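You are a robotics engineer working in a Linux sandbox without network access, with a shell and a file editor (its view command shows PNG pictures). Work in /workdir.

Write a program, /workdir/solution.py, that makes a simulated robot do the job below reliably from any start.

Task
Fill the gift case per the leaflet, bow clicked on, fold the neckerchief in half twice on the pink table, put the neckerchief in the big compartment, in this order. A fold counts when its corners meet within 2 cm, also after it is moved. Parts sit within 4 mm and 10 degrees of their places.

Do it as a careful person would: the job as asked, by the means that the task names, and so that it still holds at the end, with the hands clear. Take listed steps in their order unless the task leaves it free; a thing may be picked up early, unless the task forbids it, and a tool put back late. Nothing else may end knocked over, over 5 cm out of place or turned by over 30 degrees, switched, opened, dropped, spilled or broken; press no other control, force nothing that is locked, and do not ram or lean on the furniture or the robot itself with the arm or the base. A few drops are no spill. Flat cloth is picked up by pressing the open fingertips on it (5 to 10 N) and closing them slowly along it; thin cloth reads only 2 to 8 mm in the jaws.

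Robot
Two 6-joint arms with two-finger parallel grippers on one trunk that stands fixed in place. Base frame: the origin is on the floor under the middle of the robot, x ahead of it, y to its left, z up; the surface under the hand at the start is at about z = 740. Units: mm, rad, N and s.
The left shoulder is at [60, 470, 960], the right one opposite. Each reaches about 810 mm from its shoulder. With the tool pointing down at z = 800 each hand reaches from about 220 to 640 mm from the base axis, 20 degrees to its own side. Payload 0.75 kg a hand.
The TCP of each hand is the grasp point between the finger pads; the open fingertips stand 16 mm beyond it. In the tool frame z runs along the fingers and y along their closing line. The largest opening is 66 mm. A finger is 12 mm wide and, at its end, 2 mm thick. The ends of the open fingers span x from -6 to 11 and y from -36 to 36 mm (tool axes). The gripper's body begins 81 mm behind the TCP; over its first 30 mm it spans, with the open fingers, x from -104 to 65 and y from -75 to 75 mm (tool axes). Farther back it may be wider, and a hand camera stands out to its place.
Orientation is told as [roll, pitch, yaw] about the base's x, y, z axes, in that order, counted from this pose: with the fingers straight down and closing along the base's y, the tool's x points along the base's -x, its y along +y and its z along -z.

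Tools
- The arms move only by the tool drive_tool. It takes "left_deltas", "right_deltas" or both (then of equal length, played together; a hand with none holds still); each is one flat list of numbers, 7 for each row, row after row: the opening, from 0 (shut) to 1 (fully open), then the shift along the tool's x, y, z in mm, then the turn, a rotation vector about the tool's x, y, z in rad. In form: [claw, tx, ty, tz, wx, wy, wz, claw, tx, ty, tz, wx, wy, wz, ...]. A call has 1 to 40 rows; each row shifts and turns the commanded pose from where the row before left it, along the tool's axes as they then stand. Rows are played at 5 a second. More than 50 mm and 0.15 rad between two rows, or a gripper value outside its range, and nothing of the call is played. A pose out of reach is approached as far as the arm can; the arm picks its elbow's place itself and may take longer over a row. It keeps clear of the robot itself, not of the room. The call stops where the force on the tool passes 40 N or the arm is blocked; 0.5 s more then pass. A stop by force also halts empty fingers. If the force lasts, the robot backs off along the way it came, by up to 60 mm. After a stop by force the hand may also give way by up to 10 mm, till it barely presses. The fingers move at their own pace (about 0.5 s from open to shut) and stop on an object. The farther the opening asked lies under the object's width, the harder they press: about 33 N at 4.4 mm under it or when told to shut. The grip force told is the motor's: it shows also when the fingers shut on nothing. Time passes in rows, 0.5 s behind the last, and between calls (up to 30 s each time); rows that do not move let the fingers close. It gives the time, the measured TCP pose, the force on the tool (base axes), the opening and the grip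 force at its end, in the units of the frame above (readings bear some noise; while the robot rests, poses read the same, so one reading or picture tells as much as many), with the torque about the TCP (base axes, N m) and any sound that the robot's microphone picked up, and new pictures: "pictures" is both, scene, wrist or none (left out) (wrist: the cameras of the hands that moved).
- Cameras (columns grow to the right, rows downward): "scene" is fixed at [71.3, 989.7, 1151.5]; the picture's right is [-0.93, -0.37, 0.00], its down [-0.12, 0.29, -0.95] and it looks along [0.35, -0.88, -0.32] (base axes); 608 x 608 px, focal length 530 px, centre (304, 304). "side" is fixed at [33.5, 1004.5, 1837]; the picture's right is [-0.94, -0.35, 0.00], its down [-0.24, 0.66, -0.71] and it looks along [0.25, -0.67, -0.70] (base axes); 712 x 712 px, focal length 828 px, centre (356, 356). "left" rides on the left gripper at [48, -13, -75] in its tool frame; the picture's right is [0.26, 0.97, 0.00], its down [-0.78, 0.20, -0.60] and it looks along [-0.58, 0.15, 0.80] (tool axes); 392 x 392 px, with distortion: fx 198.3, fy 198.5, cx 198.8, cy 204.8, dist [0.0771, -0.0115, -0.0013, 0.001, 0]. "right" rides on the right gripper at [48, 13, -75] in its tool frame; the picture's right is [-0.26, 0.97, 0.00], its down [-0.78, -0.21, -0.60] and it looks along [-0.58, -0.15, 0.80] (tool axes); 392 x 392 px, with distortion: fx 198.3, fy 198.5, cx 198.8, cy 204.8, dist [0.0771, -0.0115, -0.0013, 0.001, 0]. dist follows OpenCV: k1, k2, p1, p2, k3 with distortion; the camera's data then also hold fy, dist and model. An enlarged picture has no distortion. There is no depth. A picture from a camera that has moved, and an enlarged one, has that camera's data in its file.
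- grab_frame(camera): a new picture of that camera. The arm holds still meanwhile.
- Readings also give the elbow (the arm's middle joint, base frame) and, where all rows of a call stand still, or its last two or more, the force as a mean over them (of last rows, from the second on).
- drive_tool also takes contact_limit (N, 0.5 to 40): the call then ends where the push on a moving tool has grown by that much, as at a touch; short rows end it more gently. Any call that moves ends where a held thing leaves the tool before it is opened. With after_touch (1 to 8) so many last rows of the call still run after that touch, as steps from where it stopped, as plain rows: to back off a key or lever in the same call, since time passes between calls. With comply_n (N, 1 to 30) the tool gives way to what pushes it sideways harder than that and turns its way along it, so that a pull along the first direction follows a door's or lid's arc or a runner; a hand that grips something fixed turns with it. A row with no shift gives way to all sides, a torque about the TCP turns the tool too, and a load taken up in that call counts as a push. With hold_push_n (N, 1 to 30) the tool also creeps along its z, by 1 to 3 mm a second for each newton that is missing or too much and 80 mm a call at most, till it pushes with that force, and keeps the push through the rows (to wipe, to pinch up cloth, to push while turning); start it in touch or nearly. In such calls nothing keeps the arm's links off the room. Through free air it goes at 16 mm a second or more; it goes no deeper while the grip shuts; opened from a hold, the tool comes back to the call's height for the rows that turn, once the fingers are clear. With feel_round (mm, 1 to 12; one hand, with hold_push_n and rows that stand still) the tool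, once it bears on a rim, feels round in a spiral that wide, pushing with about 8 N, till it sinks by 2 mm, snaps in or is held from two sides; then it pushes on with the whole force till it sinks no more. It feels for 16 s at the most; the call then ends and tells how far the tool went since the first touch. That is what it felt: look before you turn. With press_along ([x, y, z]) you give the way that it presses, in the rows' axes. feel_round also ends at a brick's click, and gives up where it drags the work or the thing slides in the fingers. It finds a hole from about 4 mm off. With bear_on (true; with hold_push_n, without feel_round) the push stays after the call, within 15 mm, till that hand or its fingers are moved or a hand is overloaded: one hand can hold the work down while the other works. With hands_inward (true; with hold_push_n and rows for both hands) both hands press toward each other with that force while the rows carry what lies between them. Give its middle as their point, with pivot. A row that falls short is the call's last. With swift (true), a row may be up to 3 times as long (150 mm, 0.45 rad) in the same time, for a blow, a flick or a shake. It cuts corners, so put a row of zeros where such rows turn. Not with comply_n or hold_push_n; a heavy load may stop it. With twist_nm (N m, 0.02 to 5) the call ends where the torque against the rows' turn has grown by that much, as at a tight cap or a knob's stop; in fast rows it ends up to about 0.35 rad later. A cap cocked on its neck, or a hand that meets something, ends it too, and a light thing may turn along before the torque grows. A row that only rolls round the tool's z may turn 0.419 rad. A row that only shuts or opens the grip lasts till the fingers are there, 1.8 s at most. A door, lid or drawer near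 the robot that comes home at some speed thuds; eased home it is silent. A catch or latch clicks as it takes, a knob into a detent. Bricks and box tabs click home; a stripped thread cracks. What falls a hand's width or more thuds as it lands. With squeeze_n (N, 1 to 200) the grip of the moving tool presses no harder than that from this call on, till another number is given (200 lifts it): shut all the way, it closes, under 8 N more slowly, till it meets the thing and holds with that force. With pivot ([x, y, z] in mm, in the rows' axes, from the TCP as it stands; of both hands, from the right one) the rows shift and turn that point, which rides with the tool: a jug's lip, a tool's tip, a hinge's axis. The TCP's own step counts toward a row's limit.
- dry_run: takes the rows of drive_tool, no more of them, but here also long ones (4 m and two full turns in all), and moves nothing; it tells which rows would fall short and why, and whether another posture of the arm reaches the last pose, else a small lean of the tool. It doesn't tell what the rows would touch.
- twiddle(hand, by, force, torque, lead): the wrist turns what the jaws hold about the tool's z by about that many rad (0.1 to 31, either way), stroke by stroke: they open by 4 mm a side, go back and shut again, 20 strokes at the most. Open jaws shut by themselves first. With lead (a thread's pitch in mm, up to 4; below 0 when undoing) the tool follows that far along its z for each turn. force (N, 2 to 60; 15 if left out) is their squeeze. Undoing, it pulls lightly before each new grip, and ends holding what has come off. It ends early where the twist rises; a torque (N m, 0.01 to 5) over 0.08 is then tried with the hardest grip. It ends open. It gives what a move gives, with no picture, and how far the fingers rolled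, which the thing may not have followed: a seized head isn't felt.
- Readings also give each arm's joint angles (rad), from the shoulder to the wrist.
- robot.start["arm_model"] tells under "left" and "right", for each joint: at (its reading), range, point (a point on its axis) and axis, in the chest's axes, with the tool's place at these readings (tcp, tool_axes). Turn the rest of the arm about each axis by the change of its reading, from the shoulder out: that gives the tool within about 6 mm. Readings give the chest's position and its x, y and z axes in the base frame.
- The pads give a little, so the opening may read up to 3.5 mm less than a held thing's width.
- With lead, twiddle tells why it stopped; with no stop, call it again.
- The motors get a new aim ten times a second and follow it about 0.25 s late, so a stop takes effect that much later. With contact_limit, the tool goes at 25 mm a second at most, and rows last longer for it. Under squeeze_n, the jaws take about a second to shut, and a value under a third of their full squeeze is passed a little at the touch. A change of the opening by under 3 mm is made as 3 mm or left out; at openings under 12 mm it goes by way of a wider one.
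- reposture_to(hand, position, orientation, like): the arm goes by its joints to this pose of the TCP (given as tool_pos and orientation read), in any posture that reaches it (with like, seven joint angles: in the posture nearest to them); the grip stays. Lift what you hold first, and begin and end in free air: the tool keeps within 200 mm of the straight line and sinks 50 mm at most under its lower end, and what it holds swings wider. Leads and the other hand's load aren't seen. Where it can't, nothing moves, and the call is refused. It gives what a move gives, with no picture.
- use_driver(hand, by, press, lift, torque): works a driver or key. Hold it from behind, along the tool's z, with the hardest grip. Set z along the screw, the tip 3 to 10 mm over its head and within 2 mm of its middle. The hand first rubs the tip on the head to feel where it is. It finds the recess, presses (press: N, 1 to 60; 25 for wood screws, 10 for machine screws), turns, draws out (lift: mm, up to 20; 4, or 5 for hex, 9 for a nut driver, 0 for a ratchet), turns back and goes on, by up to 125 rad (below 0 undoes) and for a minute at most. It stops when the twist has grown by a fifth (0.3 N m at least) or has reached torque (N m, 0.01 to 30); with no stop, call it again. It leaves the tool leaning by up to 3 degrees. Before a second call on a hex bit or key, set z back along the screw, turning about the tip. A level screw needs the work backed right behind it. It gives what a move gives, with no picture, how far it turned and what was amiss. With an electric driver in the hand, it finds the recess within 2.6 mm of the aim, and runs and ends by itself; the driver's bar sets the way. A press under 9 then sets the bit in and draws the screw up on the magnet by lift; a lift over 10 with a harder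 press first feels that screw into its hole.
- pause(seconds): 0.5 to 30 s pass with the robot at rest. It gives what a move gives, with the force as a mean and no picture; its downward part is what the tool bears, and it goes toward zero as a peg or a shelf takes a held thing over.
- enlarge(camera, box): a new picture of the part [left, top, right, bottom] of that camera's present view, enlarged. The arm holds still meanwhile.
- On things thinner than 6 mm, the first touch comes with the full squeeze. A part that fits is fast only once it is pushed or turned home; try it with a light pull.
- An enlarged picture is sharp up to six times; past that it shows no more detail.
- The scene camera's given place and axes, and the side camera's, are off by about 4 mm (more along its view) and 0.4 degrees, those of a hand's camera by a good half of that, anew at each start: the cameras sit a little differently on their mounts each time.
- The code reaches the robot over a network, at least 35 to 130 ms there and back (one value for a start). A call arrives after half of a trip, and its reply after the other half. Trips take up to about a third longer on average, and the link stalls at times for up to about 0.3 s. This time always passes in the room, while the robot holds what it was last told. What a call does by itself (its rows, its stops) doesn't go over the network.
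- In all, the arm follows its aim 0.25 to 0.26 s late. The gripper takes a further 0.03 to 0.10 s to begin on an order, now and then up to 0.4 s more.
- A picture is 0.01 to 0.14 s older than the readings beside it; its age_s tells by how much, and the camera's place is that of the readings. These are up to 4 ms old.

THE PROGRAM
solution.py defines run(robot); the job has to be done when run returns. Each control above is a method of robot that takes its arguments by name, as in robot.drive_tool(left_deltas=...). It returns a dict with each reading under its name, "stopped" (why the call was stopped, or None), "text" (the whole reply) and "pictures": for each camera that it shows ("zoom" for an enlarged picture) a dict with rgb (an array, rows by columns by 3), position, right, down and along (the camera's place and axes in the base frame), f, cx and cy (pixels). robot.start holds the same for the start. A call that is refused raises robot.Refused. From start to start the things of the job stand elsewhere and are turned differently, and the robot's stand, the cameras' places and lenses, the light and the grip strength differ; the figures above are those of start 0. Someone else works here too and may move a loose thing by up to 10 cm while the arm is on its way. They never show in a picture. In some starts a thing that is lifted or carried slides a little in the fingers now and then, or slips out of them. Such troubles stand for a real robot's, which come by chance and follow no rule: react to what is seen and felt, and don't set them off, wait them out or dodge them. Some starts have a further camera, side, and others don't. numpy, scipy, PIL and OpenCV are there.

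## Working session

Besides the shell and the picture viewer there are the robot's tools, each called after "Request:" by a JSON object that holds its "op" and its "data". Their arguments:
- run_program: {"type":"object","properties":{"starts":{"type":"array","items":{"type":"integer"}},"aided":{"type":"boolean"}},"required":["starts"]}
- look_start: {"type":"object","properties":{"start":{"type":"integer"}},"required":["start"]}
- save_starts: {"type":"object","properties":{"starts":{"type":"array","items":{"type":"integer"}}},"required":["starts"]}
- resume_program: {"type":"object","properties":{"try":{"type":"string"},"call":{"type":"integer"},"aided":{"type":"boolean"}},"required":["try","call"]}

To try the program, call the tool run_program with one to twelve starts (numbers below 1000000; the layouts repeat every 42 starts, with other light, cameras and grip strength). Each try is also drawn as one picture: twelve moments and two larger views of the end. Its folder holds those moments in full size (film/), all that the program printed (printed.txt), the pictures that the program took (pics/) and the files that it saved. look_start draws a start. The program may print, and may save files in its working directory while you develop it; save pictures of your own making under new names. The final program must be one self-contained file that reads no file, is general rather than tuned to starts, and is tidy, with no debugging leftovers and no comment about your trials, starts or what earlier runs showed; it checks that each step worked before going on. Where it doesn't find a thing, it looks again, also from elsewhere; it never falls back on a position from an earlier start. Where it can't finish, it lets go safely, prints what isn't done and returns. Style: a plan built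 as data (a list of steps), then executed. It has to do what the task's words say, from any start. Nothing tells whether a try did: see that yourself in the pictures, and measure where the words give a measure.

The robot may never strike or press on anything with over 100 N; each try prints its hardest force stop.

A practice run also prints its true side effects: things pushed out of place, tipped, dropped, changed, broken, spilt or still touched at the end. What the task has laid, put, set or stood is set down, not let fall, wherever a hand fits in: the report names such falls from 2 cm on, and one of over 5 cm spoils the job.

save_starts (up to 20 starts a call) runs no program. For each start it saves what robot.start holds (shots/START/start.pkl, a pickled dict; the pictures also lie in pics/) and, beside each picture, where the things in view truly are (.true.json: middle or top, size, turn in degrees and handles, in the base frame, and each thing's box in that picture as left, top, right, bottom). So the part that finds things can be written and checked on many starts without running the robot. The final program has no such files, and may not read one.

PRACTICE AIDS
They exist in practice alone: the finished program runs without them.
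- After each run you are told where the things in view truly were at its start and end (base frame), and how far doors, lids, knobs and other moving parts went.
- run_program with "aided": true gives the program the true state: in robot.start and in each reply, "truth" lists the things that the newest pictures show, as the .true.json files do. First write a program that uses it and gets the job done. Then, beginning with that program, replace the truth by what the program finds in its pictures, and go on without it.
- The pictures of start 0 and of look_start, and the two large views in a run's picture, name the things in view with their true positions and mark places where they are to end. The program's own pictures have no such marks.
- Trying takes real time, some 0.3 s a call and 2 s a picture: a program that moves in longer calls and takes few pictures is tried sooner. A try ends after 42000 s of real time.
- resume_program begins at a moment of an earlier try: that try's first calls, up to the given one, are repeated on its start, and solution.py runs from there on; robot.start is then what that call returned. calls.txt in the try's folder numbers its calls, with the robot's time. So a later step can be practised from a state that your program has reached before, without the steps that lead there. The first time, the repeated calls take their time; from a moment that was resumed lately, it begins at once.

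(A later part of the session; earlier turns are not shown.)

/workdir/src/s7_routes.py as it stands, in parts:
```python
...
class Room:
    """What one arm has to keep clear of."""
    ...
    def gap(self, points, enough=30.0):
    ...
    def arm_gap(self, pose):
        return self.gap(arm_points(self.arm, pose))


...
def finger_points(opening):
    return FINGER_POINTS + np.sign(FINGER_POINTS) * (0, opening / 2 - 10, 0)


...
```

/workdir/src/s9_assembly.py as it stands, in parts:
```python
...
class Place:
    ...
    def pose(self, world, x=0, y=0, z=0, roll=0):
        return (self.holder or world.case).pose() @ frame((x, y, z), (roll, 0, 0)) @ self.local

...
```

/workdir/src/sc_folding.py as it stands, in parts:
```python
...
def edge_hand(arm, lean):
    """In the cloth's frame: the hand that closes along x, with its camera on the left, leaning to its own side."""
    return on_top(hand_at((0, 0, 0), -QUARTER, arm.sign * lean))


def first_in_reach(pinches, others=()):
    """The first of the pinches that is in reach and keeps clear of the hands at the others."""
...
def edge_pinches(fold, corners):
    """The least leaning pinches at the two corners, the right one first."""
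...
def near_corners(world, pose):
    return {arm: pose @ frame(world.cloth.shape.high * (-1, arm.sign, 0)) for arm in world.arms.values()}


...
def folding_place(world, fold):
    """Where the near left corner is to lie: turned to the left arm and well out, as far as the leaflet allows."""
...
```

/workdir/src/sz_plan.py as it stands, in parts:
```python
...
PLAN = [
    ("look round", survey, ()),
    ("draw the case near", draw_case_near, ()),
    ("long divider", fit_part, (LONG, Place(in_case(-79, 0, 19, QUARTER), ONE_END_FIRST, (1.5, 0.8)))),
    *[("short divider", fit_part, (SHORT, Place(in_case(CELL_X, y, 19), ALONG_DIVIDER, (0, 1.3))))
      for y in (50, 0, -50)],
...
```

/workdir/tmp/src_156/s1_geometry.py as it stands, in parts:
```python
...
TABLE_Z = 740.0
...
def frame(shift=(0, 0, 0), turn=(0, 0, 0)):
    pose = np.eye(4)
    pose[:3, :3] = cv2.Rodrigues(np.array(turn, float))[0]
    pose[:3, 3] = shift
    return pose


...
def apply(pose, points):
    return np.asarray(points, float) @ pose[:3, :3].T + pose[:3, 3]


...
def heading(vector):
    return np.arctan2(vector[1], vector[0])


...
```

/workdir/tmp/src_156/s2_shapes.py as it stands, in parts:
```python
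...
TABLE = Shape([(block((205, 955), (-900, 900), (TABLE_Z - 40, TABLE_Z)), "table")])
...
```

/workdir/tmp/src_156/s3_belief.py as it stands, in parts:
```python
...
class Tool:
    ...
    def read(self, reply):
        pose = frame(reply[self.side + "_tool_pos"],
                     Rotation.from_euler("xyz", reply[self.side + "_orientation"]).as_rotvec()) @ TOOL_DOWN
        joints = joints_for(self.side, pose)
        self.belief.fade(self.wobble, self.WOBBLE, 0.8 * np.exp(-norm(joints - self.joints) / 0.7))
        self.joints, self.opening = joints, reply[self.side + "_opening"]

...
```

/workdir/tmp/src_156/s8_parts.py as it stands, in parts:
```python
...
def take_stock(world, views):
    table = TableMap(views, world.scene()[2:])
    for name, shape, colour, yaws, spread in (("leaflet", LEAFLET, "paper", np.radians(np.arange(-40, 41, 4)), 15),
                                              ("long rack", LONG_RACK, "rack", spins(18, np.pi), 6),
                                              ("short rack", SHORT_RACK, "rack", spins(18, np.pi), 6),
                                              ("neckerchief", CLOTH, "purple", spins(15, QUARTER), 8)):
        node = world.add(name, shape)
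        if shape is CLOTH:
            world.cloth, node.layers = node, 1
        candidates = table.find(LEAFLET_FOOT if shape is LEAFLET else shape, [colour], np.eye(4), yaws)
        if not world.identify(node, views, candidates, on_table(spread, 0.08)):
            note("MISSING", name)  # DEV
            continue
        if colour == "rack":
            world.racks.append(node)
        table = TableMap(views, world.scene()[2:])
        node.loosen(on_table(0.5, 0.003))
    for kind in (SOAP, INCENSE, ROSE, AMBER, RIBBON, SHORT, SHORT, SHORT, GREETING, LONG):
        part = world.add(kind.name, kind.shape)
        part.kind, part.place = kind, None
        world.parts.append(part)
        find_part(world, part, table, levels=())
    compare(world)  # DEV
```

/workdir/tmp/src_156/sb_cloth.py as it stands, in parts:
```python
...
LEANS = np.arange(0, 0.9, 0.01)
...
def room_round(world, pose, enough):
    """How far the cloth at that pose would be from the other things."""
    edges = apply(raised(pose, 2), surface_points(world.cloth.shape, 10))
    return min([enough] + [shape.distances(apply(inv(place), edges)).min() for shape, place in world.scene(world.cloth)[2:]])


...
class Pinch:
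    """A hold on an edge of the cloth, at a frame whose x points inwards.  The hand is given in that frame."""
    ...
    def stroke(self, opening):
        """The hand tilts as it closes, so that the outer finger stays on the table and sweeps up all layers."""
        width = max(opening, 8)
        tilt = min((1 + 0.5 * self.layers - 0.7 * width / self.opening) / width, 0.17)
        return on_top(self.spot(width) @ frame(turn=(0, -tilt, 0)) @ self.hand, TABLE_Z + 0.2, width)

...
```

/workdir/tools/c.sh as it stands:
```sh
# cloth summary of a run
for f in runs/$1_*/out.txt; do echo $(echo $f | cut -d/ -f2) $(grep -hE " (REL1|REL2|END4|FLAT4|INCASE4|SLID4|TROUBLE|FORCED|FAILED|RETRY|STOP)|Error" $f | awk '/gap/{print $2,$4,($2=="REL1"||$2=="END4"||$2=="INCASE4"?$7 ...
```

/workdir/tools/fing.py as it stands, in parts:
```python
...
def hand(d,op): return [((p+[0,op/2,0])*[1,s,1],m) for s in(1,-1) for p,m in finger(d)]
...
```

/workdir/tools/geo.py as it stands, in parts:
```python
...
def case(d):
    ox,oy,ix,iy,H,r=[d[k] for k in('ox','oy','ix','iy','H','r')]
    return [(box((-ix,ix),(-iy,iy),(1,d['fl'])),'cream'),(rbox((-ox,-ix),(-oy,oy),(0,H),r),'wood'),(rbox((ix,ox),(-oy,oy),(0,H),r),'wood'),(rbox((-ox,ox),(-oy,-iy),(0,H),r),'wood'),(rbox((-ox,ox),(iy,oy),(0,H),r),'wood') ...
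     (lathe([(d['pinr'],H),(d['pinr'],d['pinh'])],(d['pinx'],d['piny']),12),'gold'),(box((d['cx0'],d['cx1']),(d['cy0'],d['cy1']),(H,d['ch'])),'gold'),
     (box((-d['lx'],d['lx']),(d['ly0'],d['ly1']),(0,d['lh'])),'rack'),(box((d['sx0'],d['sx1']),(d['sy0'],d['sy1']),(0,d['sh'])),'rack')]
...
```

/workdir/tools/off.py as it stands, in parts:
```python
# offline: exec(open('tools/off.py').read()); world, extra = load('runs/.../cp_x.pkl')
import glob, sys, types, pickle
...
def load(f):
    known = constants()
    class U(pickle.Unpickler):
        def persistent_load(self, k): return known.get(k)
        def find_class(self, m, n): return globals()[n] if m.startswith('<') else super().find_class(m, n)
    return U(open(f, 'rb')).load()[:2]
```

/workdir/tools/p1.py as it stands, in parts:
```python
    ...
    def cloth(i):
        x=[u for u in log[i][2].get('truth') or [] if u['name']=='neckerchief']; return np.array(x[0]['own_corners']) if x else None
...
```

Request:
{"op": "run_program", "data": {"starts": [52,75,175,176,177,179], "aided": true}}

```text
start 52: the program ran to its end; ended at 514 s after 398 calls; force stops 0; side effects: none; picture: runs/157_start52/film.png
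truly, at the start (base frame, mm): long divider middle [415.0, 102.0, 765.0], turned 0.0 degrees; short divider middle [285.0, 233.0, 765.0], turned -90.0 degrees; short divider middle [285.0, 197.0, 765.0], turned -90.0 degrees; short divider middle [285.0, 161.0, 765.0], turned -90.0 degrees; greeting card middle [285.0, 269.0, 767.0], turned 0.0 degrees; soap box middle [464.0, 252.0, 779.0], turned 63.0 degrees; rose water bottle middle [325.0, 328.0, 785.0], turned -10.0 degrees; amber oil bottle middle [576.0, 120.0, 785.0], turned 160.0 degrees; incense box middle [530.0, 369.0, 779.0], turned 25.0 degrees; red bow middle [555.0, 192.0, 752.0], turned -157.0 degrees; neckerchief middle [455.0, -396.0, 740.0], its own corners [[272.0, -240.0, 740.0], [299.0, -579.0, 740.0], [638.0, -552.0, 740.0], [611.0, -213.0, 740.0]], 100% lying open; pink table top [580.0, -170.0, 740.0], turned -90.0 degrees; big compartment top [447.0, -55.0, 746.0], turned -90.0 degrees; gift case middle [415.0, -55.0, 765.0], turned -90.0 degrees; gift case leaflet middle [748.0, 20.0, 873.0], turned -83.0 degrees
truly, at the end (base frame, mm): long divider middle [314.0, -34.0, 765.0], turned 91.0 degrees; short divider middle [286.0, -85.0, 765.0], turned 91.0 degrees; short divider middle [284.0, -35.0, 765.0], turned -89.0 degrees; short divider middle [283.0, 15.0, 765.0], turned -89.0 degrees; greeting card middle [532.0, -91.0, 799.0], turned 91.0 degrees; soap box middle [283.0, 41.0, 785.0], turned 2.0 degrees; rose water bottle middle [284.0, -11.0, 791.0], turned -51.0 degrees; amber oil bottle middle [285.0, -59.0, 791.0], turned 113.0 degrees; incense box middle [285.0, -112.0, 785.0], turned -88.0 degrees; red bow middle [531.0, -31.0, 788.0], turned -134.0 degrees; neckerchief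 middle [455.0, -396.0, 740.0], its own corners [[272.0, -240.0, 740.0], [299.0, -579.0, 740.0], [638.0, -552.0, 740.0], [611.0, -213.0, 740.0]], 100% lying open; big compartment top [424.0, -33.0, 746.0], turned -89.0 degrees; gift case middle [393.0, -33.0, 765.0], turned -89.0 degrees; gift case leaflet middle [748.0, 20.0, 873.0], turned -83.0 degrees

start 75: the program ran to its end; ended at 520 s after 423 calls; force stops 0; side effects: none; picture: runs/157_start75/film.png
truly, at the start (base frame, mm): long divider middle [415.0, 102.0, 765.0], turned 0.0 degrees; short divider middle [285.0, 233.0, 765.0], turned -90.0 degrees; short divider middle [285.0, 197.0, 765.0], turned -90.0 degrees; short divider middle [285.0, 161.0, 765.0], turned -90.0 degrees; greeting card middle [285.0, 269.0, 767.0], turned 0.0 degrees; soap box middle [569.0, 161.0, 779.0], turned -180.0 degrees; rose water bottle middle [471.0, 224.0, 785.0], turned -135.0 degrees; amber oil bottle middle [628.0, 270.0, 785.0], turned -143.0 degrees; incense box middle [526.0, 416.0, 779.0], turned 60.0 degrees; red bow middle [425.0, 370.0, 752.0], turned -28.0 degrees; neckerchief middle [441.0, -384.0, 740.0], its own corners [[298.0, -190.0, 740.0], [247.0, -527.0, 740.0], [584.0, -578.0, 740.0], [635.0, -241.0, 740.0]], 100% lying open; pink table top [580.0, -170.0, 740.0], turned -90.0 degrees; big compartment top [447.0, -55.0, 746.0], turned -90.0 degrees; gift case middle [415.0, -55.0, 765.0], turned -90.0 degrees
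truly, at the end (base frame, mm): long divider middle [316.0, -35.0, 765.0], turned 91.0 degrees; short divider middle [287.0, -85.0, 765.0], turned 91.0 degrees; short divider middle [286.0, -35.0, 765.0], turned -89.0 degrees; short divider middle [286.0, 15.0, 765.0], turned -89.0 degrees; greeting card middle [534.0, -91.0, 799.0], turned 91.0 degrees; soap box middle [284.0, 38.0, 785.0], turned 89.0 degrees; rose water bottle middle [286.0, -10.0, 791.0], turned 178.0 degrees; amber oil bottle middle [285.0, -60.0, 791.0], turned 179.0 degrees; incense box middle [286.0, -112.0, 785.0], turned 1.0 degrees; red bow middle [533.0, -31.0, 788.0], turned 46.0 degrees; neckerchief middle [441.0, -384.0, 740.0], its own corners [[298.0, -190.0, 740.0], [247.0, -527.0, 740.0], [584.0, -578.0, 740.0], [635.0, -241.0, 740.0]], 100% lying open; pink table top [580.0, -170.0, 740.0], turned -90.0 degrees; big compartment top [426.0, -33.0, 746.0], turned -89.0 degrees; gift case middle [394.0, -33.0, 765.0], turned -89.0 degrees; gift case leaflet middle [807.0, -9.0, 873.0], turned -84.0 degrees

start 175: the program ran to its end; ended at 782 s after 558 calls; force stops 0; side effects: none; picture: runs/157_start175/film.png
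truly, at the start (base frame, mm): long divider middle [415.0, 202.0, 765.0], turned 0.0 degrees; short divider middle [285.0, 333.0, 765.0], turned -90.0 degrees; short divider middle [285.0, 297.0, 765.0], turned -90.0 degrees; short divider middle [285.0, 261.0, 765.0], turned -90.0 degrees; greeting card middle [285.0, 369.0, 767.0], turned 0.0 degrees; soap box middle [471.0, 279.0, 779.0], turned 174.0 degrees; rose water bottle middle [379.0, 380.0, 785.0], turned -135.0 degrees; amber oil bottle middle [669.0, 220.0, 785.0], turned -114.0 degrees; incense box middle [470.0, 474.0, 779.0], turned -65.0 degrees; red bow middle [510.0, 358.0, 752.0], turned -21.0 degrees; neckerchief middle [431.0, -298.0, 740.0], its own corners [[276.0, -114.0, 740.0], [247.0, -453.0, 740.0], [586.0, -482.0, 740.0], [615.0, -143.0, 740.0]], 100% lying open; pink table top [580.0, -70.0, 740.0], turned -90.0 degrees; big compartment top [447.0, 45.0, 746.0], turned -90.0 degrees; gift case middle [415.0, 45.0, 765.0], turned -90.0 degrees; gift case leaflet middle [771.0, -46.0, 873.0], turned -81.0 degrees
truly, at the end (base frame, mm): long divider middle [316.0, 66.0, 765.0], turned -90.0 degrees; short divider middle [286.0, 15.0, 765.0], turned -90.0 degrees; short divider middle [286.0, 65.0, 765.0], turned -90.0 degrees; short divider middle [286.0, 115.0, 765.0], turned -90.0 degrees; greeting card middle [534.0, 5.0, 799.0], turned 90.0 degrees; soap box middle [287.0, 141.0, 785.0], turned 90.0 degrees; rose water bottle middle [286.0, 90.0, 791.0], turned -177.0 degrees; amber oil bottle middle [287.0, 40.0, 791.0], turned -144.0 degrees; incense box middle [288.0, -9.0, 785.0], turned -179.0 degrees; red bow middle [533.0, 66.0, 788.0], turned -45.0 degrees; neckerchief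 middle [429.0, 68.0, 750.0], its own corners [[385.0, -3.0, 754.0], [377.0, -10.0, 755.0], [377.0, -6.0, 758.0], [375.0, -5.0, 746.0]], 19% lying open; pink table top [580.0, -70.0, 740.0], turned -90.0 degrees; big compartment top [426.0, 65.0, 746.0], turned -90.0 degrees; gift case middle [395.0, 65.0, 765.0], turned -90.0 degrees

start 176: the program ran to its end; ended at 816 s after 590 calls; force stops 0; side effects: none; picture: runs/157_start176/film.png
truly, at the start (base frame, mm): long divider middle [415.0, 202.0, 765.0], turned 0.0 degrees; short divider middle [285.0, 333.0, 765.0], turned -90.0 degrees; short divider middle [285.0, 297.0, 765.0], turned -90.0 degrees; short divider middle [285.0, 261.0, 765.0], turned -90.0 degrees; greeting card middle [285.0, 369.0, 767.0], turned 0.0 degrees; soap box middle [547.0, 302.0, 779.0], turned -98.0 degrees; rose water bottle middle [600.0, 227.0, 785.0], turned 114.0 degrees; amber oil bottle middle [311.0, 457.0, 785.0], turned -39.0 degrees; incense box middle [390.0, 319.0, 779.0], turned -162.0 degrees; red bow middle [669.0, 400.0, 752.0], turned 19.0 degrees; neckerchief middle [445.0, -333.0, 740.0], its own corners [[258.0, -181.0, 740.0], [293.0, -520.0, 740.0], [632.0, -485.0, 740.0], [597.0, -146.0, 740.0]], 100% lying open; pink table top [580.0, -70.0, 740.0], turned -90.0 degrees; big compartment top [447.0, 45.0, 746.0], turned -90.0 degrees; gift case middle [415.0, 45.0, 765.0], turned -90.0 degrees; gift case leaflet middle [758.0, 120.0, 873.0], turned -88.0 degrees
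truly, at the end (base frame, mm): long divider middle [315.0, 70.0, 765.0], turned -90.0 degrees; short divider middle [285.0, 20.0, 765.0], turned -90.0 degrees; short divider middle [285.0, 71.0, 765.0], turned -90.0 degrees; short divider middle [286.0, 120.0, 765.0], turned -90.0 degrees; greeting card middle [532.0, 8.0, 799.0], turned 89.0 degrees; soap box middle [287.0, 146.0, 785.0], turned 180.0 degrees; rose water bottle middle [286.0, 95.0, 791.0], turned 78.0 degrees; amber oil bottle middle [285.0, 45.0, 791.0], turned -101.0 degrees; incense box middle [286.0, -6.0, 785.0], turned 89.0 degrees; red bow middle [532.0, 68.0, 788.0], turned 0.0 degrees; neckerchief middle [411.0, 66.0, 750.0], its own corners [[350.0, -6.0, 747.0], [349.0, -1.0, 747.0], [347.0, -1.0, 748.0], [348.0, -3.0, 746.0]], 20% lying open; pink table top [580.0, -70.0, 740.0], turned -90.0 degrees; big compartment top [425.0, 69.0, 746.0], turned -90.0 degrees; gift case middle [394.0, 69.0, 765.0], turned -90.0 degrees; gift case leaflet middle [758.0, 120.0, 873.0], turned -88.0 degrees

start 177: the program ran to its end; ended at 880 s after 620 calls; force stops 0; side effects: none; picture: runs/157_start177/film.png
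truly, at the start (base frame, mm): long divider middle [415.0, 202.0, 765.0], turned 0.0 degrees; short divider middle [285.0, 333.0, 765.0], turned -90.0 degrees; short divider middle [285.0, 297.0, 765.0], turned -90.0 degrees; short divider middle [285.0, 261.0, 765.0], turned -90.0 degrees; greeting card middle [285.0, 369.0, 767.0], turned 0.0 degrees; soap box middle [463.0, 302.0, 779.0], turned 13.0 degrees; rose water bottle middle [481.0, 430.0, 785.0], turned -144.0 degrees; amber oil bottle middle [585.0, 247.0, 785.0], turned 162.0 degrees; incense box middle [626.0, 356.0, 779.0], turned -103.0 degrees; red bow middle [371.0, 318.0, 752.0], turned 40.0 degrees; neckerchief middle [457.0, -299.0, 740.0], its own corners [[335.0, -92.0, 740.0], [250.0, -421.0, 740.0], [579.0, -506.0, 740.0], [664.0, -177.0, 743.0]], 100% lying open; pink table top [580.0, -70.0, 740.0], turned -90.0 degrees; big compartment top [447.0, 45.0, 746.0], turned -90.0 degrees; gift case middle [415.0, 45.0, 765.0], turned -90.0 degrees; gift case leaflet middle [721.0, -24.0, 873.0], turned -98.0 degrees
truly, at the end (base frame, mm): long divider middle [318.0, 60.0, 765.0], turned -89.0 degrees; short divider middle [290.0, 9.0, 765.0], turned -89.0 degrees; short divider middle [289.0, 59.0, 765.0], turned -89.0 degrees; short divider middle [288.0, 109.0, 765.0], turned -89.0 degrees; greeting card middle [536.0, 4.0, 799.0], turned 91.0 degrees; soap box middle [289.0, 132.0, 785.0], turned -89.0 degrees; rose water bottle middle [289.0, 84.0, 791.0], turned 152.0 degrees; amber oil bottle middle [290.0, 34.0, 791.0], turned 128.0 degrees; incense box middle [292.0, -17.0, 785.0], turned -180.0 degrees; red bow middle [535.0, 63.0, 788.0], turned 136.0 degrees; neckerchief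 middle [426.0, 53.0, 750.0], its own corners [[350.0, -5.0, 752.0], [369.0, -16.0, 748.0], [362.0, -9.0, 751.0], [354.0, -4.0, 746.0]], 20% lying open; pink table top [580.0, -70.0, 740.0], turned -90.0 degrees; big compartment top [428.0, 61.0, 746.0], turned -89.0 degrees; gift case middle [397.0, 61.0, 765.0], turned -89.0 degrees; gift case leaflet middle [721.0, -24.0, 873.0], turned -98.0 degrees

start 179: the program ran to its end; ended at 835 s after 593 calls; force stops 0; side effects: none; picture: runs/157_start179/film.png
truly, at the start (base frame, mm): long divider middle [415.0, 202.0, 765.0], turned 0.0 degrees; short divider middle [285.0, 333.0, 765.0], turned -90.0 degrees; short divider middle [285.0, 297.0, 765.0], turned -90.0 degrees; short divider middle [285.0, 261.0, 765.0], turned -90.0 degrees; greeting card middle [285.0, 369.0, 767.0], turned 0.0 degrees; soap box middle [551.0, 257.0, 779.0], turned 176.0 degrees; rose water bottle middle [300.0, 423.0, 785.0], turned -16.0 degrees; amber oil bottle middle [443.0, 290.0, 785.0], turned -166.0 degrees; incense box middle [514.0, 453.0, 779.0], turned 153.0 degrees; red bow middle [519.0, 362.0, 752.0], turned -11.0 degrees; neckerchief middle [414.0, -343.0, 740.0], its own corners [[303.0, -130.0, 740.0], [201.0, -454.0, 740.0], [525.0, -556.0, 740.0], [627.0, -232.0, 740.0]], 100% lying open; pink table top [580.0, -70.0, 740.0], turned -90.0 degrees; big compartment top [447.0, 45.0, 746.0], turned -90.0 degrees; gift case middle [415.0, 45.0, 765.0], turned -90.0 degrees
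truly, at the end (base frame, mm): long divider middle [317.0, 65.0, 765.0], turned -90.0 degrees; short divider middle [288.0, 15.0, 765.0], turned -90.0 degrees; short divider middle [288.0, 65.0, 765.0], turned -90.0 degrees; short divider middle [287.0, 115.0, 765.0], turned -90.0 degrees; greeting card middle [534.0, 7.0, 799.0], turned 90.0 degrees; soap box middle [287.0, 139.0, 785.0], turned -180.0 degrees; rose water bottle middle [288.0, 89.0, 791.0], turned -77.0 degrees; amber oil bottle middle [288.0, 37.0, 791.0], turned 151.0 degrees; incense box middle [288.0, -12.0, 785.0], turned 90.0 degrees; red bow middle [534.0, 66.0, 788.0], turned -45.0 degrees; neckerchief middle [421.0, 63.0, 750.0], its own corners [[378.0, -14.0, 751.0], [380.0, -19.0, 753.0], [366.0, -9.0, 755.0], [378.0, -11.0, 747.0]], 18% lying open; pink table top [580.0, -70.0, 740.0], turned -90.0 degrees; big compartment top [427.0, 65.0, 746.0], turned -90.0 degrees; gift case middle [396.0, 65.0, 765.0], turned -90.0 degrees; gift case leaflet middle [750.0, 93.0, 873.0], turned -73.0 degrees
```

```bash
cd /workdir; sh tools/c.sh 157 | cut -c1-420; for s in 52 75; do echo == $s; awk '/STEP greeting/{f=1} f' runs/157_start$s/out.txt | grep -v candidate | cut -c1-170 | head -64; done
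```

```text
157_start175 REL1 21 [[-11,-12,13],[3,6,4]] REL2 18 END4 13 [[-1,13,2],[8,3,1],[-4,2,5]] FLAT4 16 INCASE4 13 [[-2,10,8],[5,2,9],[1,2,12]] 0.19
157_start176 RETRY red bow; REL1 15 [[-1,-6,14],[2,4,1]] REL2 11 END4 8 [[4,3,0],[2,4,1],[-3,0,1]] FLAT4 9 INCASE4 6 [[3,2,1],[-2,1,1],[-2,-1,2]] 0.20
157_start177 RETRY long divider; REL1 10 [[3,-2,7],[3,7,7]] REL2 22 END4 19 [[2,-1,7],[10,16,3],[1,9,7]] FLAT4 20 INCASE4 22 [[1,-4,6],[12,15,2],[5,8,5]] 0.20
157_start179 REL1 16 [[-3,-6,14],[1,7,1]] REL2 19 END4 15 [[2,2,6],[8,10,5],[0,-2,10]] FLAT4 21 INCASE4 17 [[3,0,4],[8,2,6],[-2,-12,8]] 0.18
157_start52 TROUBLE the neckerchief is out of reach; TROUBLE the neckerchief is out of reach; TROUBLE the neckerchief is out of reach; TROUBLE the neckerchief is out of reach; TROUBLE the neckerchief is out of reach; TROUBLE the neckerchief is out of reach; TROUBLE the neckerchief is out of reach; TROUBLE the neckerchief is out of reach; FAILED first fold;
157_start75 RETRY short divider; RETRY greeting card; TROUBLE the neckerchief is out of reach; TROUBLE the neckerchief is out of reach; TROUBLE the neckerchief is out of reach; TROUBLE the neckerchief is out of reach; TROUBLE the neckerchief is out of reach; TROUBLE the neckerchief is out of reach; TROUBLE the neckerchief is out of reach; TROUBLE the neckerchief is out of reach; FAILED first fold;
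== 52
407 STEP greeting card
407 CHECKPOINT step10 317
407 take greeting card left [-26.7  41.6  96.3 -18.4  83.9 -17.5] 44.69
415 ERR greet [-1.5 -0.4  0. ] 0 MISSING []
418 settle 1 [-0.4  0.5 -0.6] [0.7 0.2 1.9]
420 settle 1 [-1.1  0.5  0.2] [-0.   8.4 -1.2]
420 gripped 1.00 28.10 [-2.1  0.3  1.1]
422 OFFER [inf inf 3.5 inf 3.5 3.4 inf 3.4 inf inf inf inf inf inf inf inf inf inf]
431 PLAN greeting card 2.01
431 take greeting card right [ 48.1  41.5  58.   29.5  82.7 -96.8] 29.25
440 ERR greet [ 0.5 -1.   0.2] 1 MISSING []
442 settle 0 [-1.4 -0.2 -0.5] [-0.4  0.6 -1.6]
443 settle 0 [0.2 0.7 1.2] [-0.7  3.2 -2.7]
443 gripped 1.00 28.10 [-2.4 -3.2  0.4]
458 held [ 0.6  0.1  0.2 -0.1  0.1  0.2]
458 ERR greet [ 0.7  0.1 -0.1] -0 MISSING []
460 settle 0 [ 0.2 -0.7 -1.4] [2.  2.6 0.9]
465 entered [-0.3 -1.4 -3.3] [3.8 2.3 0.1]
465 held [ 0.7  0.1  0.1 -0.   0.6  0.2]
465 ERR greet [ 0.1  0.4 -0.1] 0 MISSING []
465 misfit [-0.5 -1.1  1.9] 0.48
467 down [0.3 0.3 1.2] [-2.4 -0.8  2.1] 
470 SEATED greet True [0.4 0.3 0.4] 0.09 true [ 0.4 -0.4  0. ] yaw 91.0 tilt 0 case [393.0, -34.0] -89.0
470 STEP bow
470 CHECKPOINT step11 361
472 PLAN red bow 2.36
472 take red bow left [-21.6  46.4  82.4 -38.1  35.5  74.2] 30.00
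484 ERR red b [-1.1  0.8  0. ] 0 MISSING []
486 settle 1 [-0.1 -0.1 -0. ] [-2.6  1.1 -0. ]
488 settle 0 [-0.2 -0.4 -0.9] [-4.9 -0.4 -2.8]
488 gripped 36.50 25.30 [-2.4  0.8  3.4]
494 held [ 0.4  0.  -0.6  0.3  0.7  0.1]
494 ERR red b [ 0.7  1.1 -0.2] -0 MISSING []
498 settle 2 [-0.5  1.1 -0. ] [ 5.3 -3.8 -0.1]
503 entered [0.  0.5 0.2] [-4.2  5.9  1.7]
503 held [ 0.4  0.  -0.5  0.4  1.1 -0.3]
503 ERR red b [1.  0.5 0.2] 0 MISSING []
503 misfit [0.4 0.1 2.2] 0.52
505 down [ 0.6 -0.   1.2] [ 4.2 -4.3  3.7] 
506 push 10 0.26 [ 0.1 -0.7 13.7] snap
510 SEATED red b True [ 0.3 -0.2  0.3] 0.49 true [-0.6 -0.4  0. ] yaw -134.0 tilt 0 case [393.0, -33.0] -89.0
510 STEP first fold
510 CHECKPOINT step12 396
first fold: the neckerchief is out of reach
513 TROUBLE the neckerchief is out of reach
first fold: the neckerchief is out of reach
513 TROUBLE the neckerchief is out of reach
first fold: the neckerchief is out of reach
513 TROUBLE the neckerchief is out of reach
first fold: the neckerchief is out of reach
513 TROUBLE the neckerchief is out of reach
first fold: the neckerchief is out of reach
513 TROUBLE the neckerchief is out of reach
first fold: the neckerchief is out of reach
513 TROUBLE the neckerchief is out of reach
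first fold: the neckerchief is out of reach
513 TROUBLE the neckerchief is out of reach
first fold: the neckerchief is out of reach
513 TROUBLE the neckerchief is out of reach
513 FAILED first fold
real 623.2281279563904 cpu 53.81425196
== 75
399 STEP greeting card
399 CHECKPOINT step10 323
399 take greeting card left [-26.9  41.1  97.4 -18.7  83.3 -17.6] 44.69
407 ERR greet [2.1 1.6 0. ] -0 MISSING []
410 settle 1 [ 1.   0.6 -0.1] [-1.1 -2.7  4.5]
413 settle 2 [-0.4  0.1 -0.9] [ 3.3  0.1 -3.1]
413 gripped 0.80 33.10 [-2.4  1.   0.9]
415 OFFER [inf inf 3.5 inf 3.5 3.4 inf 3.4 inf inf inf inf inf inf inf inf inf inf]
421 PLAN greeting card 1.86
421 take greeting card right [ 52.4  29.   79.   21.7  56.9 -56.7] 24.72
427 ERR greet [-0.2  1.1  0.5] -0 MISSING []
430 settle 1 [-0.1  0.3 -0.9] [ 0.7  4.1 -3.6]
432 settle 1 [ 0.8 -0.5  0.1] [ 0.2  0.9 -2.3]
432 gripped 0.80 33.00 [ 4.   3.4 -0.4]
444 held [ 1.5  0.3 -1.2 -0.3  0.1  0.2]
444 ERR greet [-0.7 -1.3  0.3] -1 MISSING []
447 settle 1 [ 0.2 -0.   1. ] [ 0.7 -2.7  2.3]
452 entered [0.5 2.1 6.9] [3.5 1.7 5.9]
452 RETRY greeting card
455 held [ 1.2  0.3 -1.3 -0.2 -0.   0.2]
455 ERR greet [-0.8 -1.5  1. ] -0 MISSING []
457 settle 1 [-1.3  0.1  0.8] [-1.3  3.4  4.1]
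463 entered [-0.4 -0.2 -1.6] [4.8 2.  0.7]
463 held [ 1.5  0.3 -1.4 -0.2  0.5  0.2]
463 ERR greet [-1.  -1.4  0.5] -0 MISSING []
463 misfit [-0.6 -0.4  3.5] 0.59
464 down [-0.3 -0.7  0.4] [-2.2 -2.   6.1] 
467 SEATED greet True [-0.2 -0.1  0.4] 0.43 true [0.4 1.  0. ] yaw 90.0 tilt 0 case [396.0, -36.0] -90.0
467 STEP bow
467 CHECKPOINT step11 379
470 PLAN red bow 2.57
470 take red bow left [  1.1  38.  103.1 -34.3  62.5 141.9] 35.00
482 ERR red b [1.4 1.1 0. ] 45 MISSING []
484 settle 1 [ 0.9  0.8 -0. ] [-4.9 -3.4  2.3]
487 settle 1 [ 1.   0.6 -1. ] [ 1.5 -0.5  4.4]
487 gripped 36.50 23.10 [ 1.6 -0.2  0. ]
495 held [ 1.  -0.1 -0.8  0.6 -0.5 -0. ]
495 ERR red b [ 0.   0.  -0.2] 44 MISSING []
500 settle 4 [-0.9  0.7 -3.6] [-0.1  0.8  0.5]
505 entered [-1.2  3.2 -0.6] [-5.9  6.7  4.9]
505 held [ 1.  -0.1 -0.8  0.6 -0.3 -0.2]
505 ERR red b [0.1 1.4 0.5] -45 MISSING []
505 misfit [ 0.5 -0.1  1.5] 0.71
506 down [-0.2  1.   1.6] [ 5.2 -5.6  2.7] 
508 push 10 0.28 [ 5.6 -5.8 13.2] snap
513 SEATED red b True [ 0.4 -0.   0.4] 0.79 true [ 0.4 -0.4  0. ] yaw 46.0 tilt 0 case [394.0, -33.0] -89.0
513 STEP first fold
513 CHECKPOINT step12 417
first fold: the neckerchief is out of reach
516 TROUBLE the neckerchief is out of reach
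first fold: the neckerchief is out of reach
518 TROUBLE the neckerchief is out of reach
first fold: the neckerchief is out of reach
520 TROUBLE the neckerchief is out of reach
first fold: the neckerchief is out of reach
520 TROUBLE the neckerchief is out of reach
first fold: the neckerchief is out of reach
520 TROUBLE the neckerchief is out of reach
first fold: the neckerchief is out of reach
520 TROUBLE the neckerchief is out of reach
first fold: the neckerchief is out of reach
520 TROUBLE the neckerchief is out of reach
first fold: the neckerchief is out of reach
520 TROUBLE the neckerchief is out of reach
```

```bash
cd /workdir && cp -r src tmp/src_157 && cat src/sa_sight.py && cat > tmp/t.py <<'E'
exec(open('tools/off.py').read())
fold=[s for s in PLAN if s[0]=='first fold'][0][2][0]
world,_=load('runs/157_start175/cp_step12.pkl')
c=folding_place(world,fold); pose=c@frame(world.cloth.shape.high*(1,-1,0))
ps=edge_pinches(fold,near_corners(world,pose))
print('std',c[:2,3],heading(c[:,0]),[(a.side,np.arccos(-p.hand[2,2]).round(2)) for a,p in ps.items()], world.arms['left'].tool.mount.pose()[:3,3], world.case.pose()[:2,3])
for run in ('157_start52','157_start75'):
  world,_=load('runs/%s/cp_step12.pkl'%run)
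  arm=world.arms['left']; a0=world.case.anchor.copy(); p0=world.case.pose()
  print(run,p0[:2,3],arm.tool.mount.pose()[:3,3],[(t.name,t.pose()[:2,3].round()) for t in world.things if t.name in('leaflet','long rack')])
  for cx in (393,378,348,320):
    world.case.anchor=frame((cx-p0[0,3],-29-p0[1,3],0))@a0
    room=Room(world,arm,[world.cloth,TABLE],alone=True); res=[]
    for x,y,phi in itertools.product(range(270,400,10),range(-145,-240,-5),(0,0.07,0.14,0.22)):
        c=frame((x,y,TABLE_Z),(0,0,phi)); pose=c@frame(world.cloth.shape.high*(1,-1,0))
        rr=room_round(world,pose,30)
        if rr<6: continue
        edge=c@frame((0,-23,0))
        try: p=first_in_reach(Pinch(arm,edge,edge_hand(arm,l),34,1) for l in LEANS[30::2])
        except Trouble: continue
        g=min(min(room.arm_gap(p.stroke(o)),room.gap(apply(p.stroke(o),finger_points(o)))) for o in (34,0))
        res.append((np.arccos(-p.hand[2,2]).round(2),x,y,phi,round(g),round(rr)))
    for need in (4,10): print(' ',cx,need,[tuple(map(float,r)) for r in sorted(r for r in res if r[4]>=need)[:3]])
E
time python3 tmp/t.py
```

```text
# ---------------------------------------------------------------------------------------------
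# Seeing the cloth.  In its frame the next crease runs along y and an open edge lies at -y.
# ---------------------------------------------------------------------------------------------

def closed(mask, size=11):
    disc = cv2.getStructuringElement(cv2.MORPH_ELLIPSE, (size, size))
    return cv2.morphologyEx(np.uint8(mask), cv2.MORPH_CLOSE, disc) > 0


def silhouette(world, views, level):
    """The points at that level which all views take for cloth, and those of them on its rim."""
    steps, centre = np.arange(-320, 321, 2.0), world.cloth.pose()[:3, 3]
    grid = np.stack(np.meshgrid(centre[0] + steps, centre[1] + steps, [level + 2]), -1)[:, :, 0]
    seen = free = np.zeros(grid.shape[:2], bool)
    for view in views:
        at = np.float32(view.project(grid))
        depth = np.minimum(cast(view, view.arms + world.scene(world.cloth)[1:], view.grid(130))[0], 1e4)
        depth = sample(cv2.erode(np.float32(depth.reshape(130, 130)), np.ones((3, 3))), at / view.size * 130 - 0.5)
        hidden = ~view.shows(at, 2) | (depth < 0.95 * norm(grid - view.pose[:3, 3], axis=2))
        red, blue, _ = np.moveaxis(sample(view.tints, at), -1, 0)
        purple = (blue > 0.17) & (abs(red - 0.4) < 0.24) & ~hidden
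        seen, free = seen | closed(purple), free | ~closed(purple | hidden)
    _, labels, stats, _ = cv2.connectedComponentsWithStats(cv2.morphologyEx(np.uint8(seen & ~free), cv2.MORPH_OPEN, None))
    mask = closed((labels > 0) & (stats[labels, cv2.CC_STAT_AREA] > 250), 61)
    draw_silhouette(views, grid, mask, free)  # DEV
    return grid[mask], grid[mask > cv2.erode(np.uint8(mask), None)]


def edge_of(rim, axis, sign, span):
    """The line through the rim's points on one side, within a span along it: (slope, offset)."""
    rim = rim[(rim[:, 1 - axis] > span[0]) & (rim[:, 1 - axis] < span[1]) & (sign * rim[:, axis] > 0)]
    if len(rim) < 6:
        raise Trouble("an edge of the neckerchief is hidden")
    along, out = rim[:, 1 - axis], rim[:, axis]
    edge = 0, np.median(out)
    for scale in (12, 6, 4, 4):
        edge = np.polyfit(along, out, 1, w=1 / (1 + ((out - np.polyval(edge, along)) / scale) ** 2))
    return edge


def outline_cloth(world, views):
    """Fits a rectangle to the folded cloth, by its open edge and the corners at that."""
    cloth, (area, rim) = world.cloth, silhouette(world, views, TABLE_Z)
    if len(area) < 1500:
        raise Trouble("the neckerchief is not to be seen")
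    centre, size, angle = cv2.minAreaRect(np.float32(area[:, :2]))
    poses = [frame((*centre, TABLE_Z), (0, 0, np.radians(angle) + k * QUARTER)) for k in range(4)
             if size[k % 2] > 0.65 * size[1 - k % 2]]
    pose = max(poses, key=lambda option: option[:3, 0] @ cloth.pose()[:3, 0])
    x, y, _ = apply(inv(pose), area).max(0)
    pose = pose @ yawed(np.clip(edge_of(apply(inv(pose), rim), 1, -1, (22 - x, x - 22))[0], -0.2, 0.2))
    own = apply(inv(pose), rim)
    span, spot = ((14 - y, 0.3 * y), 25 - y) if cloth.layers == 2 else ((-30, 45), 0)
    xs = [np.polyval(edge_of(own, 0, sign, span), spot) for sign in (-1, 1)]
    ys = [edge_of(own, 1, sign, (-45, 45))[1] for sign in (-1, 1)]
    cloth.put(None, pose @ frame((np.mean(xs), np.mean(ys), 0)), np.zeros(6))
    cloth.shape = sheet(np.ptp(xs), np.ptp(ys))
    note("OUTLINE", cloth.pose()[:2, 3], np.degrees(heading(cloth.pose()[:, 0])), 2 * cloth.shape.high[:2], np.array(size))  # DEV
    shares = np.ptp([xs, ys], axis=1) / (680 / cloth.layers, 170)
    if shares.min() < 0.65 or shares.max() > 1.15:
        raise Trouble("the neckerchief does not lie folded in half")


def find_spread_cloth(world, arm):
    """Measures the cloth while it still lies spread out; its x is taken to point away from the robot."""
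    cloth, arm.grip = world.cloth, FULL_OPENING
    make_way(world, arm)
    if cloth in world.things:
        travel(world, arm, within_reach(arm, hand_at(cloth.pose()[:3, 3] + (-40, 0, 190), 0)))
    views = world.pictures(arm, around(cloth, 30))
    if cloth not in world.things or not world.track(cloth, views, on_table(2, 0.01)):
        views = look_round(world, arm) + [world.picture(name) for name in world.fixed_cameras]
        candidates = TableMap(views, world.scene(cloth)[2:]).find(CLOTH, ["purple"], np.eye(4), spins(15, QUARTER))
        if not world.identify(cloth, views, candidates, on_table(8, 0.08)):
            raise Trouble("the neckerchief is not to be seen")
    if len(silhouette(world, views, TABLE_Z - 1)[0]) < 0.62 * 170 ** 2:
        raise Trouble("the neckerchief does not lie spread out")
    cloth.put(None, max((cloth.pose() @ yawed(angle) for angle in spins(4)), key=lambda pose: pose[0, 0]), on_table(2, 0.01))


def views_of_cloth(world, arm):
    """Pictures of the folded cloth from above both of its sides."""
    make_way(world, arm)
    arm.grip = FULL_OPENING
    lookouts = [[world.cloth.pose() @ hand_at((0, way * y, 200), way * QUARTER, -0.25) for y in (-40, 80)]
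                for way in (1, -1)]
    for pose in min(lookouts, key=lambda poses: sum(strain(arm, pose, 0) for pose in poses)):
        travel(world, arm, within_reach(arm, pose))
        yield world.picture(arm.side)


def look_at_cloth(world, arm):
    if world.cloth.layers == 1:
        find_spread_cloth(world, arm)
    else:
        outline_cloth(world, list(views_of_cloth(world, arm)))


def find_corner(world, arm, guess, way, behind=45):
    """The frame guess, shifted to the cloth's corner that points the given way (signs of x and y)."""
    own = apply(inv(guess), silhouette(world, [world.picture(arm.side)], TABLE_Z - 1)[0])[:, :2] * way
    own = own[((own > (-behind, -120)) & (own < 60)).all(1)]
    if len(own) < 40:
        raise Trouble("a corner of the neckerchief is not to be seen")
    own = own[norm(own - own[own.sum(1).argmax()], axis=1) < 28]
    return guess @ frame((*(np.percentile(own, 98, axis=0) + 1) * way, 0))


std [ 286.   -147.83] 0.22 [('right', np.float64(0.0)), ('left', np.float64(0.47))] [ 61.33 467.24 960.33] [402.26  63.17]
157_start52 [394.48 -32.26] [ 69.74 474.   960.77] [('leaflet', array([659.,  10.])), ('long rack', array([417., 103.]))]
  393 4 []
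  393 10 []
  378 4 []
  378 10 []
  348 4 []
  348 10 []
  320 4 []
  320 10 []
157_start75 [392.28 -32.08] [ 55.18 471.54 961.03] [('leaflet', array([715., -18.])), ('long rack', array([413., 103.]))]
  393 4 []
  393 10 []
  378 4 []
  378 10 []
  348 4 []
  348 10 []
  320 4 []
  320 10 []
real	0m31.594s
user	0m31.573s
sys	0m0.083s
```

```bash
cd /workdir && sed -i 's/for need in (4,10):/for need in (-99,-10,-3,0):/' tmp/t.py && python3 tmp/t.py; sed -n 1,126p src/s1_geometry.py | grep -n -E "LINKS|FINGERTIP|JOINT_M" 
```

```text
std [ 286.   -147.83] 0.22 [('right', np.float64(0.0)), ('left', np.float64(0.47))] [ 61.33 467.24 960.33] [402.26  63.17]
157_start52 [394.48 -32.26] [ 69.74 474.   960.77] [('leaflet', array([659.,  10.])), ('long rack', array([417., 103.]))]
  393 -99 [(0.48, 270.0, -145.0, 0.0, -15.0, 7.0), (0.5, 280.0, -145.0, 0.0, -13.0, 7.0), (0.52, 270.0, -150.0, 0.0, -17.0, 12.0)]
  393 -10 [(0.66, 330.0, -145.0, 0.0, -10.0, 7.0), (0.7, 330.0, -150.0, 0.0, -10.0, 8.0), (0.76, 330.0, -155.0, 0.0, -10.0, 8.0)]
  393 -3 []
  393 0 []
  378 -99 [(0.48, 270.0, -145.0, 0.0, -15.0, 7.0), (0.5, 280.0, -145.0, 0.0, -16.0, 8.0), (0.52, 270.0, -150.0, 0.0, -17.0, 12.0)]
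  378 -10 [(0.62, 320.0, -145.0, 0.0, -6.0, 8.0), (0.66, 320.0, -150.0, 0.0, -9.0, 13.0), (0.66, 330.0, -145.0, 0.0, -7.0, 7.0)]
  378 -3 []
  378 0 []
  348 -99 [(0.48, 270.0, -145.0, 0.0, -14.0, 8.0), (0.5, 280.0, -145.0, 0.0, -15.0, 8.0), (0.52, 270.0, -155.0, 0.07, -13.0, 6.0)]
  348 -10 [(0.56, 300.0, -145.0, 0.0, -10.0, 8.0), (0.62, 280.0, -165.0, 0.07, -9.0, 16.0), (0.64, 270.0, -170.0, 0.0, -8.0, 30.0)]
  348 -3 []
  348 0 []
  320 -99 [(0.48, 270.0, -145.0, 0.0, -15.0, 8.0), (0.5, 280.0, -145.0, 0.0, -13.0, 8.0), (0.52, 270.0, -155.0, 0.07, -12.0, 8.0)]
  320 -10 [(0.56, 270.0, -160.0, 0.07, -9.0, 13.0), (0.56, 300.0, -145.0, 0.0, -5.0, 9.0), (0.6, 270.0, -170.0, 0.14, -9.0, 9.0)]
  320 -3 [(0.6, 310.0, -145.0, 0.0, -3.0, 9.0), (0.62, 310.0, -150.0, 0.0, -1.0, 14.0), (0.62, 320.0, -145.0, 0.0, -3.0, 9.0)]
  320 0 [(0.66, 320.0, -150.0, 0.0, 0.0, 14.0)]
157_start75 [392.28 -32.08] [ 55.18 471.54 961.03] [('leaflet', array([715., -18.])), ('long rack', array([413., 103.]))]
  393 -99 [(0.5, 270.0, -145.0, 0.0, -14.0, 7.0), (0.52, 270.0, -150.0, 0.0, -17.0, 12.0), (0.52, 280.0, -145.0, 0.0, -12.0, 7.0)]
  393 -10 [(0.7, 330.0, -145.0, 0.0, -9.0, 8.0), (0.74, 330.0, -150.0, 0.0, -9.0, 13.0), (0.74, 340.0, -145.0, 0.0, -7.0, 8.0)]
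  393 -3 []
  393 0 []
  378 -99 [(0.5, 270.0, -145.0, 0.0, -15.0, 7.0), (0.52, 270.0, -150.0, 0.0, -17.0, 12.0), (0.52, 280.0, -145.0, 0.0, -16.0, 7.0)]
  378 -10 [(0.66, 320.0, -145.0, 0.0, -4.0, 8.0), (0.7, 320.0, -150.0, 0.0, -7.0, 13.0), (0.7, 330.0, -145.0, 0.0, -8.0, 8.0)]
  378 -3 []
  378 0 []
  348 -99 [(0.5, 270.0, -145.0, 0.0, -15.0, 7.0), (0.52, 270.0, -150.0, 0.0, -13.0, 12.0), (0.52, 280.0, -145.0, 0.0, -15.0, 8.0)]
  348 -10 [(0.56, 290.0, -145.0, 0.0, -9.0, 8.0), (0.58, 300.0, -145.0, 0.0, -8.0, 8.0), (0.64, 270.0, -170.0, 0.07, -10.0, 21.0)]
  348 -3 [(0.7, 330.0, -145.0, 0.0, -3.0, 9.0), (0.74, 340.0, -150.0, 0.07, -3.0, 6.0), (0.74, 340.0, -145.0, 0.0, -3.0, 9.0)]
  348 0 []
  320 -99 [(0.5, 270.0, -145.0, 0.0, -13.0, 8.0), (0.52, 270.0, -150.0, 0.0, -16.0, 13.0), (0.52, 280.0, -145.0, 0.0, -12.0, 8.0)]
  320 -10 [(0.58, 300.0, -145.0, 0.0, -5.0, 9.0), (0.6, 270.0, -165.0, 0.07, -10.0, 18.0), (0.62, 270.0, -170.0, 0.14, -9.0, 10.0)]
  320 -3 [(0.62, 310.0, -150.0, 0.07, -2.0, 6.0), (0.62, 310.0, -145.0, 0.0, -3.0, 9.0), (0.66, 310.0, -155.0, 0.07, -2.0, 11.0)]
  320 0 []
25:FINGERTIP = np.array([4.5, 0.0, 16.0])
29:LINKS = np.array([[0, 0, 0], [0, 0, 0], [59.5, 0, 300], [0, 0, 0], [0, 0, 300], [0, 0, 199.75]])
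31:JOINT_MIN = np.array([-3.05, -1.81, 0.45, -3.05, 0.15, -3.05])
32:JOINT_MAX = np.array([3.05, 1.22, 2.9, 3.05, 2.19, 3.05])
97:    for link, axis, angle in zip(LINKS, AXES, joints):
104:    wrist = pose[:3, 3] - LINKS[5, 2] * pose[:3, 2] - SHOULDERS[side]
105:    upper, fore, crank = norm(LINKS[2]), LINKS[4, 2], np.arctan2(LINKS[2, 0], LINKS[2, 2])
```

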